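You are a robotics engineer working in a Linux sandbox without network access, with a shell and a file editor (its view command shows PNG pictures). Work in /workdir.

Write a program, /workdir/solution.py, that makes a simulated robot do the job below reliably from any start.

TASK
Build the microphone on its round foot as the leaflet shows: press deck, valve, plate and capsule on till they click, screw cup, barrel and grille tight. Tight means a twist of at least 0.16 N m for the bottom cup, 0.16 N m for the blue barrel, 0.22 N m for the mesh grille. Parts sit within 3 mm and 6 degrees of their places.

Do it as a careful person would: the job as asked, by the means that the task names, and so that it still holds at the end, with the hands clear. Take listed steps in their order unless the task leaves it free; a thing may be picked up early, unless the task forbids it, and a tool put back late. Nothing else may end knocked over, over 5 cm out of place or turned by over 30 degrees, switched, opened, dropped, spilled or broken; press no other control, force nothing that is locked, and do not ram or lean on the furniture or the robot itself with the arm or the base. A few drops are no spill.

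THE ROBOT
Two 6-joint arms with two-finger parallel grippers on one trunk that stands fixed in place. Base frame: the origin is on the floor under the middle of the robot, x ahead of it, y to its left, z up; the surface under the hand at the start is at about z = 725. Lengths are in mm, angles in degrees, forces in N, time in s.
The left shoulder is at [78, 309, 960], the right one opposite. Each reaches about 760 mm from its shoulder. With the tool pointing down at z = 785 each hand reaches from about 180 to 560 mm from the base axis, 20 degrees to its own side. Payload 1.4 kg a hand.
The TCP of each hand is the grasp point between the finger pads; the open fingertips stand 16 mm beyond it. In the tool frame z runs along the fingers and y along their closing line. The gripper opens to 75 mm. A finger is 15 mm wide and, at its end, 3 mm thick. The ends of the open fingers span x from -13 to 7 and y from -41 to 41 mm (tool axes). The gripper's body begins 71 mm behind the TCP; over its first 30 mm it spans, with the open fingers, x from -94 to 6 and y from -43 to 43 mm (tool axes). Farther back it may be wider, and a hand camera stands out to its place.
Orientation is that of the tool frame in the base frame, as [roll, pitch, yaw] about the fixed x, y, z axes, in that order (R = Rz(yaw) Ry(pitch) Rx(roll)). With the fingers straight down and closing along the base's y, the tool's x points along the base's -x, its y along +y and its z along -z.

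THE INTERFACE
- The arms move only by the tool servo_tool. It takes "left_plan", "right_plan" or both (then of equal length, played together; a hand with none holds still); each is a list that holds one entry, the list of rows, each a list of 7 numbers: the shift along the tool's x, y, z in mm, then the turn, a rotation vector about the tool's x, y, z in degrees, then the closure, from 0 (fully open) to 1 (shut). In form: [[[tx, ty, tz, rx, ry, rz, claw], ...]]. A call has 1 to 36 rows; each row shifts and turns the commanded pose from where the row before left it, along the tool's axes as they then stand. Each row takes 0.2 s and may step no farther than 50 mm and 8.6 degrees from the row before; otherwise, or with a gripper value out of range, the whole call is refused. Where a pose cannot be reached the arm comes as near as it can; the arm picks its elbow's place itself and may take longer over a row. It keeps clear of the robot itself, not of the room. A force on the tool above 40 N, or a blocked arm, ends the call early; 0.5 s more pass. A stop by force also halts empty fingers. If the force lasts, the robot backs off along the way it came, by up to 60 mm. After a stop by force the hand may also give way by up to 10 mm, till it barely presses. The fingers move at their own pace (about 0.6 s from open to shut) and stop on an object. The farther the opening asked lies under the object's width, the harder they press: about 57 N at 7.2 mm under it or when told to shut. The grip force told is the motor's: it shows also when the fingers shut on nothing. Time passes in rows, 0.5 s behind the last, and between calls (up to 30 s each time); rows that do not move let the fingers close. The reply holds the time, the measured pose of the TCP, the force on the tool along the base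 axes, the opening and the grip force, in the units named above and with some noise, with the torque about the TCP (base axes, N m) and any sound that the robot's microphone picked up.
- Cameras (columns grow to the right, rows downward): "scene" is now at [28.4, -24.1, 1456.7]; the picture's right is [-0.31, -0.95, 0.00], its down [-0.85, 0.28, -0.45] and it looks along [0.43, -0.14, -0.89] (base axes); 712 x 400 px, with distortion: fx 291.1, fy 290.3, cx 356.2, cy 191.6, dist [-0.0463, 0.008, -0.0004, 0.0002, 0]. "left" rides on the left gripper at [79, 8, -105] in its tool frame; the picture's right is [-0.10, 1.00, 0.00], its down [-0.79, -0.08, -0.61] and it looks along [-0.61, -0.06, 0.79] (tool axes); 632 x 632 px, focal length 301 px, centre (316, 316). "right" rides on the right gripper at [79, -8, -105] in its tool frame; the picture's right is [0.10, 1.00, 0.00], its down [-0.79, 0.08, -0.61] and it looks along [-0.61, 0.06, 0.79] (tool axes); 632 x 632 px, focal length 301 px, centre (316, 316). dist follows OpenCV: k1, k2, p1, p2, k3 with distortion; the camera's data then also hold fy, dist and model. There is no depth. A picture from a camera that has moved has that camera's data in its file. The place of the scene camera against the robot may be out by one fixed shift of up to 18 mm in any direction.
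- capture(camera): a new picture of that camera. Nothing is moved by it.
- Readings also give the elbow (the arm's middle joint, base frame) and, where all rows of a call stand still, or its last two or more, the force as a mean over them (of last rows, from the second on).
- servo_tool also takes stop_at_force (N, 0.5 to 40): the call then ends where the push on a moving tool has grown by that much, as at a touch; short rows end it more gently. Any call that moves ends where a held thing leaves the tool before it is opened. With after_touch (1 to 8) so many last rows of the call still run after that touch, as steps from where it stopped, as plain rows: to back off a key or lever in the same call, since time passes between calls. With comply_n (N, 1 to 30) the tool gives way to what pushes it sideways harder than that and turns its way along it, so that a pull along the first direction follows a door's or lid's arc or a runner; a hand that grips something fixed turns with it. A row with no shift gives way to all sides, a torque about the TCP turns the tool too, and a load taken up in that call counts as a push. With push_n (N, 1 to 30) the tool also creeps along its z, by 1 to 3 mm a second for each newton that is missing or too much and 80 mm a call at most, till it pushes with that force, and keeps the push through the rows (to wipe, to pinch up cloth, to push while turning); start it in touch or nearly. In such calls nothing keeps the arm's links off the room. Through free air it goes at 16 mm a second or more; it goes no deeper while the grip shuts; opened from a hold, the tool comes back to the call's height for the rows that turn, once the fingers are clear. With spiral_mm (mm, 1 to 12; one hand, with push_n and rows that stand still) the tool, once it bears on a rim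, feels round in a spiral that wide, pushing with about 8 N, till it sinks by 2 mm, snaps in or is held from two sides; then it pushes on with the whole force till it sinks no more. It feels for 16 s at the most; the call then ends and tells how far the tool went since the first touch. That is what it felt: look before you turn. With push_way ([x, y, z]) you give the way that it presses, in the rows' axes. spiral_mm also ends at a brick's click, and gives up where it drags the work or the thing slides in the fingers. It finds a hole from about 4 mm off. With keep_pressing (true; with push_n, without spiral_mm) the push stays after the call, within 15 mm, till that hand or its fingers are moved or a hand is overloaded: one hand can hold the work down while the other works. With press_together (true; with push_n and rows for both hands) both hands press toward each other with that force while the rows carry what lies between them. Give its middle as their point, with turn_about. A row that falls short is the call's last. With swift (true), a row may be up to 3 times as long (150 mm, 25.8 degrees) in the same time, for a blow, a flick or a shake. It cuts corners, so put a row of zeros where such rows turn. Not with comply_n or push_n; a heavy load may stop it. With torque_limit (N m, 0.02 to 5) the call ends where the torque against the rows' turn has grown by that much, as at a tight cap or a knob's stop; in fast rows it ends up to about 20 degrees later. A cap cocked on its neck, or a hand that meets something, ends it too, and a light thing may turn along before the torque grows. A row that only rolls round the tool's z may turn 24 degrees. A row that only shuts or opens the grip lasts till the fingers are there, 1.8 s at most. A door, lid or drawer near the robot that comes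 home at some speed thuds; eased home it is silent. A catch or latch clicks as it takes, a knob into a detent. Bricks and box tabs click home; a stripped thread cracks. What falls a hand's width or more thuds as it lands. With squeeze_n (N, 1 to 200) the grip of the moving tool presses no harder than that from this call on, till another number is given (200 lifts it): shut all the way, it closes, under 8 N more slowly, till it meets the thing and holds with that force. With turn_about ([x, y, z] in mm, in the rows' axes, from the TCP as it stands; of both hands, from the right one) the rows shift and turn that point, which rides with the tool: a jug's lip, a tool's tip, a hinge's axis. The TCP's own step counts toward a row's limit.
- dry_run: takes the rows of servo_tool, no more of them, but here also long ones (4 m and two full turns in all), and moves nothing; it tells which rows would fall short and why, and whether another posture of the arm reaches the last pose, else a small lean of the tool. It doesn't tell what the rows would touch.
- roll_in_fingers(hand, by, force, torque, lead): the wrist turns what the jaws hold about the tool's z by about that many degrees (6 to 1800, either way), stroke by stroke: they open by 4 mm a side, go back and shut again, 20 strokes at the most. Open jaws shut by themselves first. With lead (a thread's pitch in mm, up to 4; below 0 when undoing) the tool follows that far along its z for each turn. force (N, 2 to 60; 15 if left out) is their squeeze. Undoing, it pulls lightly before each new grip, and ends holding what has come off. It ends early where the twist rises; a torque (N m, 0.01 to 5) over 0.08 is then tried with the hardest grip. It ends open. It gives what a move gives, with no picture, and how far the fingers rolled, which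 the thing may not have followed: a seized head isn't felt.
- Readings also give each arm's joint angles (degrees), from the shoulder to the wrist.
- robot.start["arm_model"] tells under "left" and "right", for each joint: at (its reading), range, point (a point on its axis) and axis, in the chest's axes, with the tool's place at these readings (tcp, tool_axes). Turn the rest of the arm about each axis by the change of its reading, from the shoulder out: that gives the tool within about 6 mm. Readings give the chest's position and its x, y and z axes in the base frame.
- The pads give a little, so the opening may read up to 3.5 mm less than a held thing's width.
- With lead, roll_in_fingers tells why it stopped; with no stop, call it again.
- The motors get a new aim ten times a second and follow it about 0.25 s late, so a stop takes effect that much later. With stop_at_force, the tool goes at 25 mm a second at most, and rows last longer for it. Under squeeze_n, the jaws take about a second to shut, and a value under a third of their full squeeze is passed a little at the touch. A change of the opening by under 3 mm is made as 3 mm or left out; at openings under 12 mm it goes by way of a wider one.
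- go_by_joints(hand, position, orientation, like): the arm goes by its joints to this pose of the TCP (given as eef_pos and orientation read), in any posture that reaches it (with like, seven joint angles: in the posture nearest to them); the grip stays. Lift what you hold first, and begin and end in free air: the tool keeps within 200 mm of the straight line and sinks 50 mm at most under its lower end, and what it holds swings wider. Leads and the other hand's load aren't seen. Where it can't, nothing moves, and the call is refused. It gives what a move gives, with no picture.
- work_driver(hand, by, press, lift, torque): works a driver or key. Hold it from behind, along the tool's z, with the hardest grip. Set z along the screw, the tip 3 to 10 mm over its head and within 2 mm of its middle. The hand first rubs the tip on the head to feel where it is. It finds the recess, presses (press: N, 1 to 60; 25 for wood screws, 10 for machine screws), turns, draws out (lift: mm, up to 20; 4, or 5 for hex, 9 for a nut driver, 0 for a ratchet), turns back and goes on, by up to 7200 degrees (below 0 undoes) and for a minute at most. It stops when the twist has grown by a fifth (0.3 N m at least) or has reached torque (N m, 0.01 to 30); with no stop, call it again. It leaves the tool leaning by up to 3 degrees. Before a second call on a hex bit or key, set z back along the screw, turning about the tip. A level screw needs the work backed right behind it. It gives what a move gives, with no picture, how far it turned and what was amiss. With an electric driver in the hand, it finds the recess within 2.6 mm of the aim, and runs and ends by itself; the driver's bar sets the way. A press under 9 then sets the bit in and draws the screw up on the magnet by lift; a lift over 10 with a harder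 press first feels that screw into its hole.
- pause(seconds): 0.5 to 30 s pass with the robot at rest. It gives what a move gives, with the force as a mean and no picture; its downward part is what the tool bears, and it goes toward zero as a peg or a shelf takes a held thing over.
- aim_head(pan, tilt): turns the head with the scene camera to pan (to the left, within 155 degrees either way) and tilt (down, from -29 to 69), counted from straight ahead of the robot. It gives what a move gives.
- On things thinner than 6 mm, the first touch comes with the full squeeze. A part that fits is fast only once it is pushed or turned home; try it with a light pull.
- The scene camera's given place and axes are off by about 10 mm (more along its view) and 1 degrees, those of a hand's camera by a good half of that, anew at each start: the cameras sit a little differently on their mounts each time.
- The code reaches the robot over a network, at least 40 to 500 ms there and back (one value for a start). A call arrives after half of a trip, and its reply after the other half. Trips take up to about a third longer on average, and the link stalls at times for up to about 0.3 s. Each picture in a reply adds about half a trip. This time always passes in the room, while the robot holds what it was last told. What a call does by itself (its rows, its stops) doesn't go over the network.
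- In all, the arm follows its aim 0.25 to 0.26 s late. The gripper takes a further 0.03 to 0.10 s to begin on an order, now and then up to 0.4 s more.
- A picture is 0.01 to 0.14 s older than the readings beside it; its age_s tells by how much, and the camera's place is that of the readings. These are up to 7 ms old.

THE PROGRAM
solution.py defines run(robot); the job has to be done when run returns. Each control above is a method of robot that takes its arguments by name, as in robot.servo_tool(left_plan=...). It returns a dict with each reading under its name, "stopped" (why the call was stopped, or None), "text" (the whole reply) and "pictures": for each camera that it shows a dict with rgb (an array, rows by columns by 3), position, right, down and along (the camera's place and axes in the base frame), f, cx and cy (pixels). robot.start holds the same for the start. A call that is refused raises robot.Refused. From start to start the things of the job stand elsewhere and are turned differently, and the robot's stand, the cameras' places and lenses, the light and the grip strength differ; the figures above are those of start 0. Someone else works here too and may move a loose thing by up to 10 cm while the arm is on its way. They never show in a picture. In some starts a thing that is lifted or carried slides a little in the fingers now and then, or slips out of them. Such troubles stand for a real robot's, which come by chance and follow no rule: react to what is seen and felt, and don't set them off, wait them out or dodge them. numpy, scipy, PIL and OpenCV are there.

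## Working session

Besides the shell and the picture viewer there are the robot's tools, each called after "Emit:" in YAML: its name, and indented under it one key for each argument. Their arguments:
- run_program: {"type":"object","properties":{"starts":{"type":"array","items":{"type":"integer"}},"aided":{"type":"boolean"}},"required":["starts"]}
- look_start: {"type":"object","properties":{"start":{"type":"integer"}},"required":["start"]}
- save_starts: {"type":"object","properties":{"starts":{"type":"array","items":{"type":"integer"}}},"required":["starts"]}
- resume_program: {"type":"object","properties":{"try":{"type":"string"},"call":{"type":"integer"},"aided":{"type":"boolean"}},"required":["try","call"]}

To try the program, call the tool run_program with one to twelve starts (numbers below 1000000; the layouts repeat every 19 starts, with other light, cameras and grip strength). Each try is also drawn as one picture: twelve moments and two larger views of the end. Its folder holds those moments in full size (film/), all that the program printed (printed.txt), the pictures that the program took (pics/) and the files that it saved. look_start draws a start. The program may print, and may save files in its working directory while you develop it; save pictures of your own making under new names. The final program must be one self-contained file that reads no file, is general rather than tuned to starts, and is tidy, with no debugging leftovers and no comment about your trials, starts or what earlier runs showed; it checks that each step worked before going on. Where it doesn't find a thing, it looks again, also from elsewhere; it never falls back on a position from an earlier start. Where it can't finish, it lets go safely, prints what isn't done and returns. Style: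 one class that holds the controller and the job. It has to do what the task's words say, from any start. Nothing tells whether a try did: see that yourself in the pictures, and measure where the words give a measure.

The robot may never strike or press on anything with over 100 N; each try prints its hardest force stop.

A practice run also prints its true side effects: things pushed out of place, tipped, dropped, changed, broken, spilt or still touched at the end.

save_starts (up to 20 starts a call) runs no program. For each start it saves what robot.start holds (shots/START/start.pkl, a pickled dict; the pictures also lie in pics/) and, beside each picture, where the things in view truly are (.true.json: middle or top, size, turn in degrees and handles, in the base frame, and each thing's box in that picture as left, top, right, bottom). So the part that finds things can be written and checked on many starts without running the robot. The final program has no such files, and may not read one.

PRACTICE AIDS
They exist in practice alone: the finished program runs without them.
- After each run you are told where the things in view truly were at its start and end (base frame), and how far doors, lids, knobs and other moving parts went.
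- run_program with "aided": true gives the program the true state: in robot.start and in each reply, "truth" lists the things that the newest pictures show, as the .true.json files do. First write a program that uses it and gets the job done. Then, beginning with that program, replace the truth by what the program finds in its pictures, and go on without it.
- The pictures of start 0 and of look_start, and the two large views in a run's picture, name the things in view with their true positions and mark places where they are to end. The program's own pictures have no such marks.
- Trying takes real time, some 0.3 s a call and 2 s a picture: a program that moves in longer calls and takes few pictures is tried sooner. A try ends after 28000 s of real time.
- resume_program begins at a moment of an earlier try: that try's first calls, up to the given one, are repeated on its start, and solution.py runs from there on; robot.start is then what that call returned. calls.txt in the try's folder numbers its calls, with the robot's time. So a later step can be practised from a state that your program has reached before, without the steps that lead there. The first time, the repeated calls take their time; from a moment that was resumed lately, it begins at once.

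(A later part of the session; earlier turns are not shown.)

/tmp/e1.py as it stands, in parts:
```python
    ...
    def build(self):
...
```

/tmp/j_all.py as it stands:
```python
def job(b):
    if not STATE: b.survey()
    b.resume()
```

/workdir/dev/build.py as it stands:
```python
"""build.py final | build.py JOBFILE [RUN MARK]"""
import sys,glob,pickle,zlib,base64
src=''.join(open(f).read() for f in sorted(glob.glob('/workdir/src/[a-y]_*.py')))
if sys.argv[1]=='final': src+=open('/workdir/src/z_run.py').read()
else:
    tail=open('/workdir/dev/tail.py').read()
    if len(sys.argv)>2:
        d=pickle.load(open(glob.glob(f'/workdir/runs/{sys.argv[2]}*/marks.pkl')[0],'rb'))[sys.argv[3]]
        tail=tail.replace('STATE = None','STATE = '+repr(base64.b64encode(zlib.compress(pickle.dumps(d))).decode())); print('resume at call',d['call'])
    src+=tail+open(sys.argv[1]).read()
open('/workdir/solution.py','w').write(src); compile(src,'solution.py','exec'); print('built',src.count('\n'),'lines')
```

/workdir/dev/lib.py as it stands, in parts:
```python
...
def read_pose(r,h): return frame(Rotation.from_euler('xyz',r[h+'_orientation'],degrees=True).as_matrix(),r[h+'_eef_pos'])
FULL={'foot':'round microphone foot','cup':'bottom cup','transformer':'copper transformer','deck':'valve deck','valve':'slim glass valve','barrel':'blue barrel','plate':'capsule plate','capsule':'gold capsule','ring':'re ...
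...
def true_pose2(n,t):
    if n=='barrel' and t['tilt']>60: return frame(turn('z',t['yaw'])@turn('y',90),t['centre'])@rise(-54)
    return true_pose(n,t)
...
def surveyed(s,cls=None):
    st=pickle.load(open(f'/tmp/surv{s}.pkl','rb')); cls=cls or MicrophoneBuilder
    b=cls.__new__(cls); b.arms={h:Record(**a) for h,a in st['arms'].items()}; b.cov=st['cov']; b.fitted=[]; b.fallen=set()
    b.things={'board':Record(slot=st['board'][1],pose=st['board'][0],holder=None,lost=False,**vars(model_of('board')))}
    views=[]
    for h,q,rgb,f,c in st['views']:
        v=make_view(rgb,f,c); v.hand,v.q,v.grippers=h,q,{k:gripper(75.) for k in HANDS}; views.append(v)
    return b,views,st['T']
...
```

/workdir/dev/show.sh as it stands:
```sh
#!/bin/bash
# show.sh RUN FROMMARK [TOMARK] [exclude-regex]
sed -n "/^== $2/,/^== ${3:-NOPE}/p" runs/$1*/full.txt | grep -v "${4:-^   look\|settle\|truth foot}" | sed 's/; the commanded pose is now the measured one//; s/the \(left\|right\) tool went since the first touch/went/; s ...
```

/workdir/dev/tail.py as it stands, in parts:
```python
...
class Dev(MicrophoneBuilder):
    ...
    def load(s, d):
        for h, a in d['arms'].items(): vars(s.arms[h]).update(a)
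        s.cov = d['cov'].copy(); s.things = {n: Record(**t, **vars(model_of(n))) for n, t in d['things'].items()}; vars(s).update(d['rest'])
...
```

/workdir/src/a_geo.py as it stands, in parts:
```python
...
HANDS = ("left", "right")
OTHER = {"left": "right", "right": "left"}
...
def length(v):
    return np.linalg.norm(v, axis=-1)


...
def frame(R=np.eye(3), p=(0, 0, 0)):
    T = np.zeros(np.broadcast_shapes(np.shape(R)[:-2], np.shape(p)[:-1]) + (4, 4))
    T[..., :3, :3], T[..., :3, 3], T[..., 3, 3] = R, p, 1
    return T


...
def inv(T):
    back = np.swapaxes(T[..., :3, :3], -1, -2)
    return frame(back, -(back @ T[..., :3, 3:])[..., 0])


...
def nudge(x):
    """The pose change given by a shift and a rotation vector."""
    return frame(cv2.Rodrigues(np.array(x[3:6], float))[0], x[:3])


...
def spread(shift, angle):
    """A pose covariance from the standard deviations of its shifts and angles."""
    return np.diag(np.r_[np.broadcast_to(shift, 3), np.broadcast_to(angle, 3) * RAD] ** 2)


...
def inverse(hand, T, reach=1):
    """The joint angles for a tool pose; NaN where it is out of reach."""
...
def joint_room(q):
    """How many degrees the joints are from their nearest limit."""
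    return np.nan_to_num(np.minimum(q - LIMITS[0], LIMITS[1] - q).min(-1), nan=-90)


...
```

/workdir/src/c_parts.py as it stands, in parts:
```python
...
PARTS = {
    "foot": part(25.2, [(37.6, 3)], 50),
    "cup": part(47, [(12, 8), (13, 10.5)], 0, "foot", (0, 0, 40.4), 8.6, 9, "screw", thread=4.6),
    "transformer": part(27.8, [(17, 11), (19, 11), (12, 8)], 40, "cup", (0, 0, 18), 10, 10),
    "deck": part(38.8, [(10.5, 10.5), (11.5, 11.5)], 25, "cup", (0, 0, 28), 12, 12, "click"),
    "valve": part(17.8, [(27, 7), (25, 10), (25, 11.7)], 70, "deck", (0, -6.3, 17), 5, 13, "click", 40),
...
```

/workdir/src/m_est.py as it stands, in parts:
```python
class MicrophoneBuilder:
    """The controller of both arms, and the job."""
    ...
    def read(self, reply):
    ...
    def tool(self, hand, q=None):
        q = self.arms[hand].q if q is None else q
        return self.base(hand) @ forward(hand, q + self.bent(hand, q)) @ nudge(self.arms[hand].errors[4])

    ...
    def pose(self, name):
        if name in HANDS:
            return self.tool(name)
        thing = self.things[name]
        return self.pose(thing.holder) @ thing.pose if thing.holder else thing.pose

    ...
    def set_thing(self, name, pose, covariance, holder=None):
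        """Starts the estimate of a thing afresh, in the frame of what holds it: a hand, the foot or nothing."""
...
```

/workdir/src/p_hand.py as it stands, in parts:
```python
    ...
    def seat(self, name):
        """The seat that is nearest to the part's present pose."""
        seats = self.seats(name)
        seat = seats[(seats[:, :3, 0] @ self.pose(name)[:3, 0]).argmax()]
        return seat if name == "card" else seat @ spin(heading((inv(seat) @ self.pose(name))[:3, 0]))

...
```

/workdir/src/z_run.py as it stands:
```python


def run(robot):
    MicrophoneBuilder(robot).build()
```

```bash
cd /workdir; cat > dev/fake.py <<'E'
"""kinematic stand-in that only catches typos and unreachable poses: fake.py START..."""
exec(open('/workdir/dev/lib.py').read())
class Fake:
    class Refused(Exception): pass
    def __init__(s,n=0):
        s.start=pickle.load(open(f'/workdir/shots/0/start.pkl','rb'))
        s.st={k:v for k,v in s.start.items() if k not in('arm_model','truth','pictures')}; s.T={h:read_pose(s.start,h) for h in HANDS}; s.name='foot'; s.n=0; s.calls=0
    def out(s,dt,**k):
        for h in HANDS:
            T=s.T[h]; s.st[h+'_eef_pos']=list(T[:3,3]); s.st[h+'_orientation']=list(Rotation.from_matrix(T[:3,:3]).as_euler('xyz',degrees=True))
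        s.st['time']=round(s.st['time']+dt,1); s.calls+=1; return dict(s.st,**k)
    def servo_tool(s,**k):
        for h in HANDS:
            if h+'_plan' in k:
                rows=k[h+'_plan'][0]; assert 1<=len(rows)<=36
                if 'torque_limit' in k:
                    s.n+=1
                    if s.n%4 in(3,0): return s.out(1,stopped='torque')
                for r in rows:
                    assert length(r[:3])<=50 and length(r[3:6])<=8.6 and 0<=r[6]<=1,r
                    T=s.T[h]@nudge(np.r_[r[:3],np.radians(r[3:6])])
                    if joint_room(inverse(h,T))<-1: print('FAKE: short',inverse(h,T)); return s.out(1,stopped='x')
                    s.T[h]=T
                s.st[h+'_gripper_width']=max(75*(1-r[6]),PARTS[s.name].width if r[6]==1 else 0)
        return s.out(.2*len(rows)+.7,**({'heard':'snap'} if s.b.arms[h].load<-12 or s.b.arms[OTHER[h]].load<-12 else {}))
    def go_by_joints(s,hand,position,orientation,like):
        s.T[hand]=frame(Rotation.from_euler('xyz',orientation,degrees=True).as_matrix(),position); return s.out(1)
class B(MicrophoneBuilder):
    def lead(s,h,q,w): return np.zeros(6)
    def look(s,hand,*n): return Record(found=dict.fromkeys(s.things,1))
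    def sight(s,h,n): return True
    def survey(s):
        _,_,T=surveyed(s.no)
        for n in FULL:
            if n in T: s.set_thing(n,true_pose2(n,T[n]),spread(1,1))
            else: s.set_thing(n,frame(p=(450+len(s.things)*3,-300+40*len(s.things),737)),spread(1,1))
        s.set_thing('rack',s.pose('card'),spread(1,1))
    def pinch(s,name,p): s.robot.name=name; MicrophoneBuilder.pinch(s,name,p)
    def plan(s,name,*a):
        t=time.process_time(); p,to=MicrophoneBuilder.plan(s,name,*a); s.txt.append(f"{name[:4]}:{p.hand[0]}{p.slant:.0f}"+('' if to is None else '^' if to[2,2]>.9 else '_')); return p,to
    def stroke_done(s,name,t):
        if s.robot.n%4==2: s.txt.append(f'({t:.0f})')
    def screw(s,name):
        MicrophoneBuilder.screw(s,name); s.things[name].pose=inv(s.tool(s.things[name].holder))@s.seat(name)
for no in map(int,sys.argv[1:]):
    f=Fake(); b=f.b=B(f); b.no=no; b.txt=[]; t0=time.time(); b.build(); print(no,' '.join(b.txt),'| sim',f.st['time'],'calls',f.calls,'cpu %.0f'%(time.time()-t0),flush=True)
E
(OMP_NUM_THREADS=1 timeout 550 python dev/fake.py 0 1 2 3 4 5 > /tmp/f1.txt 2>&1 &) ; OMP_NUM_THREADS=1 timeout 550 python dev/fake.py 6 7 8 9 12 > /tmp/f2.txt 2>&1; sleep 20; cat /tmp/f1.txt /tmp/f2.txt | cut -c1-260 | uniq | head -60
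```

```text
The microphone is built.
0 caps:r98_ cup:l0 (150) tran:l15 deck:l0 valv:l98_ valv:l68 card:l8 barr:l60^ barr:l0 (150) plat:r0 caps:r90 ring:r8 gril:r-45^ gril:r0 (150) wind:r8 | sim 749.4 calls 371 cpu 61
The microphone is built.
1 plat:r0^ cup:l0 (150) tran:l0 deck:l22 valv:l-105_ valv:l68 card:l8 barr:l-75^ barr:l0 (150) plat:r0 caps:r60 ring:r15 gril:l-52^ gril:l0 (150) wind:r8 | sim 788.4 calls 381 cpu 57
The microphone is built.
2 cup:l22^ cup:l0 (150) tran:l0 deck:l0 valv:l68 card:l8 barr:r-52^ barr:r0 (150) plat:l8 caps:r-75 ring:r8 gril:r90_ gril:r52^ gril:r0 (150) wind:r8 | sim 777.1 calls 376 cpu 53
The microphone is built.
3 plat:l-30^ cup:l0 (150) tran:l15 deck:l0 valv:l-52 card:l0 barr:l-105_ barr:l-60^ barr:l0 (150) plat:l0 caps:l82 ring:r8 gril:r0 (150) wind:r15 | sim 733.3 calls 360 cpu 59
The microphone is built.
4 plat:r0^ cup:l0 (150) tran:l15 deck:l0 valv:l-52 card:l0 barr:l60^ barr:l0 (150) plat:r0 caps:r82 ring:r8 gril:r60^ gril:r0 (150) wind:r8 | sim 721.8 calls 359 cpu 43
The microphone is built.
6 cup:l0 (150) tran:l30^ tran:l0 deck:l8 valv:l90_ valv:l68 card:l8 barr:l60^ barr:l0 (150) plat:l15 caps:r-75 ring:r15 gril:r-38^ gril:r0 (150) wind:r8 | sim 745.0 calls 371 cpu 51
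The microphone is built.
7 caps:r-98_ cup:l0 (150) tran:l0 deck:l22 valv:l-60 card:l0 barr:l-52^ barr:l0 (150) plat:l15 caps:l82 ring:r8 gril:r-75_ gril:r-45^ gril:r0 (150) wind:r8 | sim 780.2 calls 379 cpu 68
The microphone is built.
8 plat:r0^ cup:l0 (150) tran:l0 deck:l8 valv:l98_ valv:l68 card:l8 barr:l68^ barr:l0 (150) plat:r0 caps:r-75 ring:r15 gril:r-45^ gril:r0 (150) wind:r8 | sim 735.6 calls 369 cpu 56
The microphone is built.
9 plat:r-30^ cup:l0 (150) tran:l0 deck:l8 valv:l90_ valv:l68 card:l8 barr:l-52^ barr:l0 (150) plat:r0 caps:r82 ring:r8 gril:r60^ gril:r0 (150) wind:r8 | sim 743.5 calls 368 cpu 58
Trouble: the valve isn't home.
Not done, as the tries with the valve are used up: valve, card, barrel, plate, capsule, ring, grille, windscreen.
12 cup:l0 (150) tran:l30^ tran:l0 deck:l0 valv:l0 | sim 327.7 calls 188 cpu 25
```

```bash
cd /workdir; python dev/build.py /tmp/j_all.py
```

```text
built 2020 lines
```

Emit:
run_program:
  starts: [50,38,43,46,41,42]
  aided: true

```text
start 50: the program ran to its end; ended at 1666 s after 851 calls; force stops 1, the hardest at 40 N; side effects: none; picture: runs/020_start50/film.png
truly, at the start (base frame, mm): round microphone foot middle [611.0, 7.0, 761.0], turned 70.0 degrees; copper transformer middle [628.0, 131.0, 748.0], turned -49.0 degrees; green circuit card middle [461.0, 198.0, 767.0], turned -90.0 degrees; red trim ring middle [607.0, -290.0, 741.0], turned -108.0 degrees; yellow windscreen middle [460.0, -335.0, 764.0], turned -90.0 degrees; bottom cup middle [460.0, 125.0, 751.0], turned -90.0 degrees; valve deck middle [550.0, 208.0, 752.0], turned -114.0 degrees; slim glass valve middle [455.0, 58.0, 761.0], turned -90.0 degrees; blue barrel middle [364.0, 221.0, 748.0], turned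 105.0 degrees; capsule plate middle [485.0, -164.0, 748.0], turned -178.0 degrees; gold capsule middle [414.0, 31.0, 740.0], turned -93.0 degrees; mesh grille middle [331.0, -186.0, 749.0], turned -108.0 degrees; red synth plug middle [450.0, -426.0, 744.0], turned 0.0 degrees; red synth plug middle [487.0, -426.0, 744.0], turned 0.0 degrees; blue synth plug middle [524.0, -426.0, 744.0], turned 0.0 degrees; microphone parts board middle [570.0, -30.0, 737.0], turned -90.0 degrees
truly, at the end (base frame, mm): round microphone foot middle [287.0, -31.0, 749.0], turned -34.0 degrees; red trim ring middle [287.0, -31.0, 878.0], turned -126.0 degrees; yellow windscreen middle [460.0, -335.0, 764.0], turned -90.0 degrees; bottom cup middle [287.0, -31.0, 779.0], turned -148.0 degrees; blue barrel middle [287.0, -31.0, 837.0], turned -81.0 degrees; mesh grille middle [287.0, -31.0, 915.0], turned -2.0 degrees; microphone parts board middle [570.0, -30.0, 737.0], turned -90.0 degrees; red synth plug middle [450.0, -426.0, 744.0], turned 0.0 degrees; red synth plug middle [487.0, -426.0, 744.0], turned 0.0 degrees; blue synth plug middle [524.0, -426.0, 744.0], turned 0.0 degrees; blue synth plug middle [561.0, -426.0, 744.0], turned 0.0 degrees; red synth lead middle [469.0, -550.0, 740.0]; green synth plug middle [598.0, -426.0, 744.0], turned 0.0 degrees; blue synth lead middle [543.0, -550.0, 740.0]; green synth plug middle [635.0, -426.0, 744.0], turned 0.0 degrees; wide lead board middle [580.0, -513.0, 731.0], turned 0.0 degrees
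TROUBLE 271 RuntimeError("the valve isn't home") confirm:1689 < confirm:1971 < mount:1711 < persist:1830
TROUBLE 541 RuntimeError("the plate isn't home") confirm:1689 < confirm:1971 < mount:1711 < persist:1830
TROUBLE 772 RuntimeError('the grille has slipped out of the fingers') note_loss:1470 < send:1139 < follow:1174 < screw:1647
TROUBLE 818 RuntimeError('the left hand is held up on its way') travel:1195 < view_from:1727 < locate:1753 < persist:1829
TROUBLE 851 RuntimeError("the grille isn't where it was") sight:1417 < approach:1424 < fetch:1794 < mount:1699
CRASH recover:1977 < persist:1834 < resume:1984 < job:2020 < run:2011 KeyError('too many troubles')
> last mark ['trouble851']

start 38: the program ran to its end; ended at 977 s after 442 calls; force stops 0; side effects: none; picture: runs/020_start38/film.png
truly, at the start (base frame, mm): round microphone foot middle [587.0, 15.0, 761.0], turned 109.0 degrees; copper transformer middle [575.0, 206.0, 748.0], turned -156.0 degrees; green circuit card middle [411.0, 198.0, 767.0], turned -90.0 degrees; red trim ring middle [491.0, -331.0, 741.0], turned -9.0 degrees; yellow windscreen middle [317.0, -329.0, 752.0], turned 78.0 degrees; bottom cup middle [456.0, 195.0, 751.0], turned -91.0 degrees; valve deck middle [472.0, 75.0, 752.0], turned -8.0 degrees; slim glass valve middle [533.0, 149.0, 746.0], turned 127.0 degrees; blue barrel middle [306.0, 177.0, 748.0], turned 4.0 degrees; capsule plate middle [478.0, -167.0, 748.0], turned -105.0 degrees; gold capsule middle [323.0, -13.0, 733.0], turned 161.0 degrees; mesh grille middle [379.0, -227.0, 761.0], turned 10.0 degrees; teal t-shirt middle [503.0, 465.0, 760.0], its own corners (two of the hem, then the upper outer ends) [[423.0, 471.0, 727.0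], [502.0, 491.0, 726.0], [521.0, 367.0, 726.0], [443.0, 538.0, 728.0]], the middle of its top edge [596.0, 413.0, 727.0], 18% lying open; microphone parts board middle [520.0, -30.0, 737.0], turned -90.0 degrees; red synth plug middle [400.0, -426.0, 744.0], turned 0.0 degrees; red synth plug middle [437.0, -426.0, 744.0], turned 0.0 degrees
truly, at the end (base frame, mm): round microphone foot middle [292.0, -23.0, 749.0], turned 111.0 degrees; green circuit card middle [409.0, 198.0, 767.0], turned -90.0 degrees; yellow windscreen middle [317.0, -329.0, 752.0], turned 78.0 degrees; bottom cup middle [292.0, -23.0, 779.0], turned -96.0 degrees; valve deck middle [292.0, -23.0, 808.0], turned -43.0 degrees; slim glass valve middle [331.0, 71.0, 734.0], turned -58.0 degrees; blue barrel middle [306.0, 177.0, 748.0], turned 4.0 degrees; capsule plate middle [478.0, -167.0, 748.0], turned -105.0 degrees; gold capsule middle [253.0, -233.0, 733.0], turned 162.0 degrees; mesh grille middle [379.0, -227.0, 761.0], turned 10.0 degrees; microphone parts board middle [520.0, -30.0, 737.0], turned -90.0 degrees; teal t-shirt middle [503.0, 465.0, 760.0], its own corners (two of the hem, then the upper outer ends) [[423.0, 471.0, 727.0], [502.0, 491.0, 726.0], [521.0, 367.0, 726.0], [443.0, 538.0, 728.0]], the middle of its top edge [596.0, 413.0, 727.0], 18% lying open
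TROUBLE 64 RuntimeError("the foot isn't where it was") sight:1417 < leave:1502 < place_foot:1785 < place_foot:1972
TROUBLE 358 RuntimeError("the valve doesn't go in") enter:1598 < enter:1962 < mount:1702 < persist:1830
TROUBLE 424 RuntimeError('the fingers missed the valve') pinch:1439 < retake:1683 < mount:1708 < persist:1830
TROUBLE 433 RuntimeError('the fingers missed the valve') pinch:1439 < retake:1683 < mount:1708 < persist:1830
TROUBLE 442 RuntimeError('the fingers missed the valve') pinch:1439 < retake:1683 < mount:1708 < persist:1830
CRASH recover:1977 < persist:1834 < resume:1984 < job:2020 < run:2011 KeyError('too many troubles')
> last mark ['trouble442']

start 43: the program did not end by itself; ended at 32 s after 26 calls; force stops 0; side effects: none; picture: runs/020_start43/film.png
truly, at the start (base frame, mm): round microphone foot middle [587.0, -7.0, 761.0], turned 148.0 degrees; copper transformer middle [432.0, 69.0, 748.0], turned -39.0 degrees; green circuit card middle [411.0, 198.0, 767.0], turned -90.0 degrees; red trim ring middle [499.0, -311.0, 741.0], turned -17.0 degrees; yellow windscreen middle [318.0, -323.0, 752.0], turned 6.0 degrees; bottom cup middle [567.0, 126.0, 751.0], turned -97.0 degrees; valve deck middle [439.0, 134.0, 752.0], turned 175.0 degrees; slim glass valve middle [558.0, 193.0, 746.0], turned -155.0 degrees; blue barrel middle [315.0, 232.0, 748.0], turned -109.0 degrees; capsule plate middle [386.0, -44.0, 748.0], turned 174.0 degrees; gold capsule middle [345.0, -130.0, 733.0], turned 110.0 degrees; mesh grille middle [326.0, -210.0, 748.0], turned 159.0 degrees; microphone parts board middle [520.0, -30.0, 737.0], turned -90.0 degrees; teal t-shirt middle [503.0, 465.0, 760.0], its own corners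 (two of the hem, then the upper outer ends) [[423.0, 471.0, 727.0], [502.0, 491.0, 726.0], [521.0, 367.0, 726.0], [443.0, 538.0, 728.0]], the middle of its top edge [596.0, 413.0, 727.0], 18% lying open; red synth plug middle [400.0, -426.0, 744.0], turned 0.0 degrees; red synth plug middle [437.0, -426.0, 744.0], turned 0.0 degrees
truly, at the end (base frame, mm): round microphone foot middle [587.0, -7.0, 761.0], turned 148.0 degrees; copper transformer middle [432.0, 69.0, 748.0], turned -39.0 degrees; green circuit card middle [411.0, 198.0, 767.0], turned -90.0 degrees; red trim ring middle [499.0, -311.0, 741.0], turned -17.0 degrees; yellow windscreen middle [318.0, -323.0, 752.0], turned 6.0 degrees; bottom cup middle [567.0, 126.0, 751.0], turned -97.0 degrees; valve deck middle [439.0, 134.0, 752.0], turned 175.0 degrees; slim glass valve middle [558.0, 193.0, 746.0], turned -155.0 degrees; blue barrel middle [315.0, 232.0, 748.0], turned -109.0 degrees; capsule plate middle [386.0, -44.0, 748.0], turned 174.0 degrees; gold capsule middle [345.0, -130.0, 733.0], turned 110.0 degrees; mesh grille middle [326.0, -210.0, 748.0], turned 159.0 degrees; red synth plug middle [400.0, -426.0, 744.0], turned 0.0 degrees; red synth plug middle [437.0, -426.0, 744.0], turned 0.0 degrees; blue synth plug middle [474.0, -426.0, 744.0], turned 0.0 degrees; blue synth plug middle [511.0, -426.0, 744.0], turned 0.0 degrees

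start 46: the program ran to its end; ended at 91 s after 54 calls; force stops 0; side effects: none; picture: runs/020_start46/film.png
truly, at the start (base frame, mm): round microphone foot middle [490.0, -30.0, 761.0], turned -90.0 degrees; copper transformer middle [450.0, 208.0, 748.0], turned -91.0 degrees; green circuit card middle [411.0, 198.0, 767.0], turned -90.0 degrees; red trim ring middle [574.0, -226.0, 741.0], turned 166.0 degrees; yellow windscreen middle [325.0, -298.0, 752.0], turned 136.0 degrees; bottom cup middle [410.0, 125.0, 751.0], turned -90.0 degrees; valve deck middle [519.0, 144.0, 752.0], turned -35.0 degrees; slim glass valve middle [504.0, 95.0, 746.0], turned 92.0 degrees; blue barrel middle [385.0, 282.0, 760.0], turned -56.0 degrees; capsule plate middle [324.0, -81.0, 736.0], turned -124.0 degrees; gold capsule middle [473.0, -164.0, 745.0], turned -54.0 degrees; mesh grille middle [311.0, -202.0, 748.0], turned -141.0 degrees; teal t-shirt middle [503.0, 465.0, 760.0], its own corners (two of the hem, then the upper outer ends) [[423.0, 471.0, 727.0], [502.0, 491.0, 726.0], [521.0, 367.0, 726.0], [443.0, 538.0, 728.0]], the middle of its top edge [596.0, 413.0, 727.0], 18% lying open; microphone parts board middle [520.0, -30.0, 737.0], turned -90.0 degrees; red synth plug middle [400.0, -426.0, 744.0], turned 0.0 degrees; red synth plug middle [437.0, -426.0, 744.0], turned 0.0 degrees
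truly, at the end (base frame, mm): round microphone foot middle [490.0, -30.0, 761.0], turned -90.0 degrees; copper transformer middle [450.0, 208.0, 748.0], turned -91.0 degrees; green circuit card middle [411.0, 198.0, 767.0], turned -90.0 degrees; red trim ring middle [574.0, -226.0, 741.0], turned 166.0 degrees; yellow windscreen middle [325.0, -298.0, 752.0], turned 136.0 degrees; bottom cup middle [410.0, 125.0, 751.0], turned -90.0 degrees; valve deck middle [519.0, 144.0, 752.0], turned -35.0 degrees; slim glass valve middle [504.0, 95.0, 746.0], turned 92.0 degrees; blue barrel middle [385.0, 282.0, 760.0], turned -56.0 degrees; capsule plate middle [324.0, -81.0, 736.0], turned -124.0 degrees; gold capsule middle [473.0, -164.0, 745.0], turned -54.0 degrees; mesh grille middle [311.0, -202.0, 748.0], turned -141.0 degrees; red synth plug middle [400.0, -426.0, 744.0], turned 0.0 degrees; red synth plug middle [437.0, -426.0, 744.0], turned 0.0 degrees; blue synth plug middle [474.0, -426.0, 744.0], turned 0.0 degrees; blue synth plug middle [511.0, -426.0, 744.0], turned 0.0 degrees
CRASH travel:1195 < view_from:1727 < survey:1734 < survey:1973 < job:2019 < run:2011 RuntimeError('the right hand is held up on its way')
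> last mark []

start 41: the program ran to its end; ended at 185 s after 83 calls; force stops 0; side effects: none; picture: runs/020_start41/film.png
truly, at the start (base frame, mm): round microphone foot middle [552.0, -1.0, 761.0], turned 14.0 degrees; copper transformer middle [577.0, 208.0, 748.0], turned 75.0 degrees; green circuit card middle [411.0, 248.0, 767.0], turned -90.0 degrees; red trim ring middle [509.0, -276.0, 741.0], turned -70.0 degrees; yellow windscreen middle [306.0, -249.0, 752.0], turned 177.0 degrees; bottom cup middle [410.0, 175.0, 751.0], turned -90.0 degrees; valve deck middle [516.0, 164.0, 752.0], turned 118.0 degrees; slim glass valve middle [431.0, 81.0, 746.0], turned -89.0 degrees; blue barrel middle [328.0, 316.0, 753.0], turned 138.0 degrees; capsule plate middle [359.0, -34.0, 743.0], turned 165.0 degrees; gold capsule middle [328.0, -114.0, 733.0], turned -73.0 degrees; mesh grille middle [410.0, -202.0, 770.0], turned -90.0 degrees; teal t-shirt middle [503.0, 515.0, 760.0], its own corners (two of the hem, then the upper outer ends) [[423.0, 521.0, 727.0], [502.0, 541.0, 726.0], [521.0, 417.0, 726.0], [443.0, 588.0, 728.0]], the middle of its top edge [596.0, 463.0, 727.0], 18% lying open; red synth plug middle [400.0, -376.0, 744.0], turned 0.0 degrees; red synth plug middle [437.0, -376.0, 744.0], turned 0.0 degrees; blue synth plug middle [474.0, -376.0, 744.0], turned 0.0 degrees
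truly, at the end (base frame, mm): round microphone foot middle [270.0, -4.0, 749.0], turned 47.0 degrees; copper transformer middle [577.0, 208.0, 748.0], turned 75.0 degrees; green circuit card middle [409.0, 248.0, 767.0], turned -90.0 degrees; red trim ring middle [509.0, -276.0, 741.0], turned -70.0 degrees; yellow windscreen middle [306.0, -249.0, 752.0], turned 177.0 degrees; bottom cup middle [307.0, 106.0, 739.0], turned -37.0 degrees; valve deck middle [516.0, 164.0, 752.0], turned 118.0 degrees; slim glass valve middle [431.0, 81.0, 746.0], turned -89.0 degrees; blue barrel middle [328.0, 315.0, 753.0], turned 144.0 degrees; capsule plate middle [248.0, 216.0, 736.0], turned 134.0 degrees; gold capsule middle [328.0, -114.0, 733.0], turned -73.0 degrees; mesh grille middle [410.0, -202.0, 770.0], turned -90.0 degrees; microphone parts board middle [520.0, 20.0, 737.0], turned -90.0 degrees; red synth plug middle [400.0, -376.0, 744.0], turned 0.0 degrees; red synth plug middle [437.0, -376.0, 744.0], turned 0.0 degrees; blue synth plug middle [474.0, -376.0, 744.0], turned 0.0 degrees
TROUBLE 74 RuntimeError('the cup has slipped out of the fingers') note_loss:1470 < send:1139 < follow:1174 < travel:1192
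TROUBLE 83 RuntimeError('no hand can take the cup') laying:1371 < staging:1347 < plan:1329 < plan:1990
TROUBLE 83 RuntimeError('no hand can take the cup') laying:1371 < staging:1347 < plan:1329 < plan:1990
TROUBLE 83 RuntimeError('no hand can take the cup') laying:1371 < staging:1347 < plan:1329 < plan:1990
TROUBLE 83 RuntimeError('no hand can take the cup') laying:1371 < staging:1347 < plan:1329 < plan:1990
CRASH recover:1977 < persist:1834 < resume:1984 < job:2020 < run:2011 KeyError('too many troubles')
> last mark ['trouble83']

start 42: the program ran to its end; ended at 919 s after 472 calls; force stops 0; side effects: none; picture: runs/020_start42/film.png
truly, at the start (base frame, mm): round microphone foot middle [575.0, 8.0, 761.0], turned 148.0 degrees; copper transformer middle [564.0, 135.0, 748.0], turned -138.0 degrees; green circuit card middle [411.0, 198.0, 767.0], turned -90.0 degrees; red trim ring middle [502.0, -268.0, 741.0], turned -107.0 degrees; yellow windscreen middle [410.0, -335.0, 764.0], turned -90.0 degrees; bottom cup middle [494.0, 202.0, 751.0], turned 92.0 degrees; valve deck middle [428.0, 146.0, 752.0], turned -105.0 degrees; slim glass valve middle [480.0, 142.0, 746.0], turned -138.0 degrees; blue barrel middle [226.0, 222.0, 749.0], turned 42.0 degrees; capsule plate middle [333.0, -52.0, 736.0], turned -59.0 degrees; gold capsule middle [530.0, -155.0, 745.0], turned 24.0 degrees; mesh grille middle [308.0, -210.0, 749.0], turned 167.0 degrees; teal t-shirt middle [503.0, 465.0, 760.0], its own corners (two of the hem, then the upper outer ends) [[423.0, 471.0, 727.0], [502.0, 491.0, 726.0], [521.0, 367.0, 726.0], [443.0, 538.0, 728.0]], the middle of its top edge [596.0, 413.0, 727.0], 18% lying open; microphone parts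 board middle [520.0, -30.0, 737.0], turned -90.0 degrees; red synth plug middle [400.0, -426.0, 744.0], turned 0.0 degrees; red synth plug middle [437.0, -426.0, 744.0], turned 0.0 degrees
truly, at the end (base frame, mm): round microphone foot middle [286.0, -28.0, 749.0], turned -177.0 degrees; green circuit card middle [409.0, 198.0, 767.0], turned -90.0 degrees; red trim ring middle [502.0, -268.0, 741.0], turned -107.0 degrees; yellow windscreen middle [410.0, -335.0, 764.0], turned -90.0 degrees; bottom cup middle [286.0, -28.0, 779.0], turned 147.0 degrees; valve deck middle [286.0, -28.0, 808.0], turned -126.0 degrees; slim glass valve middle [190.0, -99.0, 734.0], turned 54.0 degrees; blue barrel middle [226.0, 222.0, 749.0], turned 42.0 degrees; capsule plate middle [248.0, -337.0, 736.0], turned -172.0 degrees; gold capsule middle [530.0, -155.0, 745.0], turned 24.0 degrees; mesh grille middle [308.0, -210.0, 749.0], turned 167.0 degrees; microphone parts board middle [520.0, -30.0, 737.0], turned -90.0 degrees; teal t-shirt middle [503.0, 465.0, 760.0], its own corners (two of the hem, then the upper outer ends) [[423.0, 471.0, 727.0], [502.0, 491.0, 726.0], [521.0, 367.0, 726.0], [443.0, 538.0, 728.0]], the middle of its top edge [596.0, 413.0, 727.0], 18% lying open
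TROUBLE 426 RuntimeError('the fingers missed the valve') pinch:1439 < retake:1683 < mount:1708 < persist:1830
TROUBLE 437 RuntimeError('the fingers missed the valve') pinch:1439 < retake:1683 < mount:1708 < persist:1830
TROUBLE 450 RuntimeError('the fingers missed the valve') pinch:1439 < retake:1683 < mount:1708 < persist:1830
TROUBLE 461 RuntimeError('the fingers missed the valve') pinch:1439 < retake:1683 < mount:1708 < persist:1830
TROUBLE 472 RuntimeError('the fingers missed the valve') pinch:1439 < retake:1683 < mount:1708 < persist:1830
CRASH recover:1977 < persist:1834 < resume:1984 < job:2020 < run:2011 KeyError('too many troubles')
> last mark ['trouble472']
```

```bash
cd /workdir; ls runs/020_start43; cat runs/020_start43/printed.txt | tail; tail -5 runs/020_start43/calls.txt; echo; cat runs/020_start46/full.txt | cut -c1-330 | head -12; W=130 dev/show.sh 020_start50 valve_held card_done "truth foot\|look\|grip\|settle"
```

```text
calls.txt
film
film.png
pics
printed.txt
solution.py
22 27.1 s capture
23 29.4 s servo_tool
24 29.5 s capture
25 31.4 s servo_tool
26 31.5 s capture

   found foot44 ring35 wind32! card25 tran42 caps36 barr33 plat42 rack27 cup34 deck37 gril26 valv31 stan45
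   ! 35 servo_tool 54.7 {'left hand out of reach, approached as far as the arm can': "row 5 (row 5: the arm would meet the robot's body; short by 5.0 mm and 0.0 degrees)"}
   ! 50 servo_tool 82.3 {'right hand out of reach, approached as far as the arm can': "row 5 (row 5: the arm would meet the robot's body; short by 11.0 mm and 5.0 degrees)"}
   ! 53 servo_tool 87.7 {'right hand out of reach, approached as far as the arm can': "row 2 (row 2: the arm would meet the robot's body; short by 12.0 mm and 4.0 degrees)"}
CRASH travel:1195 < view_from:1727 < survey:1734 < survey:1973 < job:2019 < run:2011 RuntimeError('the right hand is held up on its way')
> last mark []
== valve_held call 243 t 496.1
 watch right True 0.2s dist 250 slope -2 bearing 80 q [ 4.01 11.62 59.4 8.04 72.3 -58.12]
 rel dipped valve [-0.79 -0.54 8.53] tilt [0.84 0.44] t 518.7 F [-1.6 2.8 2.7] [-0.02, 0.03, 0.0] w 16.5
 rel pre-wiggle valve [-0.8 -0.96 5.04] tilt [0.62 0.37] t 522.2 F [ 1.3 -2.4 8. ] [0.01, 0.0, 0.0] w 16.5
 rel wiggled valve [-0.92 -1.07 4.95] tilt [0.62 0.38] t 526.6 F [ 0.6 -0.1 8.3] [0.03, -0.03, 0.0] w 16.5
 rel lean 9 valve [-0.76 -0.91 4.52] tilt [0.57 0.33] t 527.6 F [ 1.7 -2. 13. ] [0.1, 0.05, 0.0] w 16.5
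 rel pre-wiggle valve [-0.76 -0.91 4.52] tilt [0.57 0.33] t 527.6 F [ 1.7 -2. 13. ] [0.1, 0.05, 0.0] w 16.5
 ! 262 servo_tool 532.0 {'heard': 'snap'}
 rel wiggled valve [-0.7 -0.81 1.61] tilt [0.54 0.3 ] t 532.0 F [ 0.6 0.3 11.7] [0.05, 0.02, -0.02] w 16.5
 rel entered valve [-0.7 -0.81 1.61] tilt [0.54 0.3 ] t 532.0 F [ 0.6 0.3 11.7] [0.05, 0.02, -0.02] w 16.5
== valve_in call 262 t 532.0
 rel lean 10 valve [-0.7 -0.81 1.41] tilt [0.54 0.3 ] t 533.0 F [ 1.9 -2.6 13.9] [0.12, 0.1, -0.02] w 16.5
 rel lean 14 valve [-0.82 -0.68 0.93] tilt [0.62 0.29] t 534.0 F [ 1.8 -2.8 18.7] [0.11, 0.08, 0.0] w 16.5
 rel lean 18 valve [-1.05 -0.88 0.14] tilt [0.65 0.32] t 535.0 F [ 1.8 -2.5 21.5] [0.13, 0.07, 0.01] w 16.5
 rel lean 22 valve [-2.26 -1.99 -1.43] tilt [0.89 0.55] t 536.0 F [ 1.3 -2.1 26.2] [0.14, 0.09, 0.02] w 16.5
 rel left valve [-0.95 -0.48 3.29] tilt [1.02 0.35] t 541.4
 truth valve [284.0, -18.0, 831.0] yaw -116.0 tilt 0 [810.0, 852.0] {} | est [281.89 -23.3 834.73] tilt 0.8
== valve_left call 271 t 541.4
Trouble: the valve isn't home.
TROUBLE 271 RuntimeError("the valve isn't home") confirm:1689 < confirm:1971 < mount:1711 < persist:1830
== trouble271 call 271 t 541.4
 rel lean 10 valve [-0.14 -0.65 2.01] tilt [-0.2 0.08] t 568.9 F [-1.6 -0.4 13.6] [0.03, 0.04, 0.01] w 16.8
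 rel lean 14 valve [ 0.01 -0.35 1.61] tilt [-0.23 -0.01] t 569.9 F [-1. -1.4 18. ] [0.03, 0.01, -0.02] w 16.8
 rel lean 18 valve [ 0.24 -0.47 0.96] tilt [-0.33 0.03] t 570.9 F [ 1.2 1. 22.7] [0.05, 0.02, 0.03] w 16.8
 rel lean 22 valve [-0.03 -0.66 0.57] tilt [-0.47 0.08] t 571.9 F [-2.3 -1. 26.5] [0.1, -0.06, 0.05] w 16.8
 rel left valve [ 0.08 -0.38 2.59] tilt [-0.75 0.51] t 576.7
 truth valve [284.0, -18.0, 831.0] yaw -116.0 tilt 0 [810.0, 852.0] {} | est [281.7 -23.89 833.99] tilt 1.0
== valve_left call 291 t 576.7
== valve_done call 291 t 576.7
 plan card 0.1s left rank 0 slant 0 steep 1 open 24 cost 20 fit
 truth card [460.0, 199.0, 821.0] yaw -88.0 tilt 0 [790.0, 851.0] {} | est [458.56 193.91 821.14] tilt 5.3
== card_held call 304 t 600.3
 watch right True 0.2s dist 234 slope 13 bearing 87 q [ 9.94 -5.99 55.75 11.15 59.3 -51.74]
 rel dipped card [-0.21 1.3 11.57] tilt [ 0.37 -0.53] t 638.2 F [-0.5 1. 0.3] [0.05, 0.02, -0.01] w 1.0
 rel entered card [0.86 0.24 6.31] tilt [-0.07 -0.13] t 640.3 F [ 4.4 -2.7 0.3] [-0.01, 0.08, -0.02] w 1.0
== card_in call 324 t 640.3
 rel pre-wiggle card [ 0.89 0.49 -0.5 ] tilt [-0.31 0.01] t 643.4 F [ 1.3 -0.7 7.7] [0.05, -0.05, 0.0] w 1.0
 rel wiggled card [ 0.72 1.04 -1.11] tilt [-0.28 -0.06] t 647.8 F [-0.8 0.6 7.4] [0.05, -0.1, 0.06] w 1.0
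 rel pre-wiggle card [ 0.84 0.68 -0.87] tilt [-0.3 -0. ] t 650.6 F [ 2. -2.3 9.5] [0.09, -0.11, 0.0] w 1.0
 rel wiggled card [ 0.83 0.7 -0.82] tilt [-0.3 -0.01] t 655.0 F [ 2. -1.5 8.7] [0.12, -0.15, -0.02] w 1.0
 rel left card [ 1.12 -0.02 -0.48] tilt [-2.12 -2.03] t 659.4
 truth card [289.0, -34.0, 839.0] yaw 21.0 tilt 2 [809.0, 869.0] {} | est [288.19 -40.12 838.56] tilt 2.7
== card_left call 335 t 659.4
== card_done call 335 t 659.4
```

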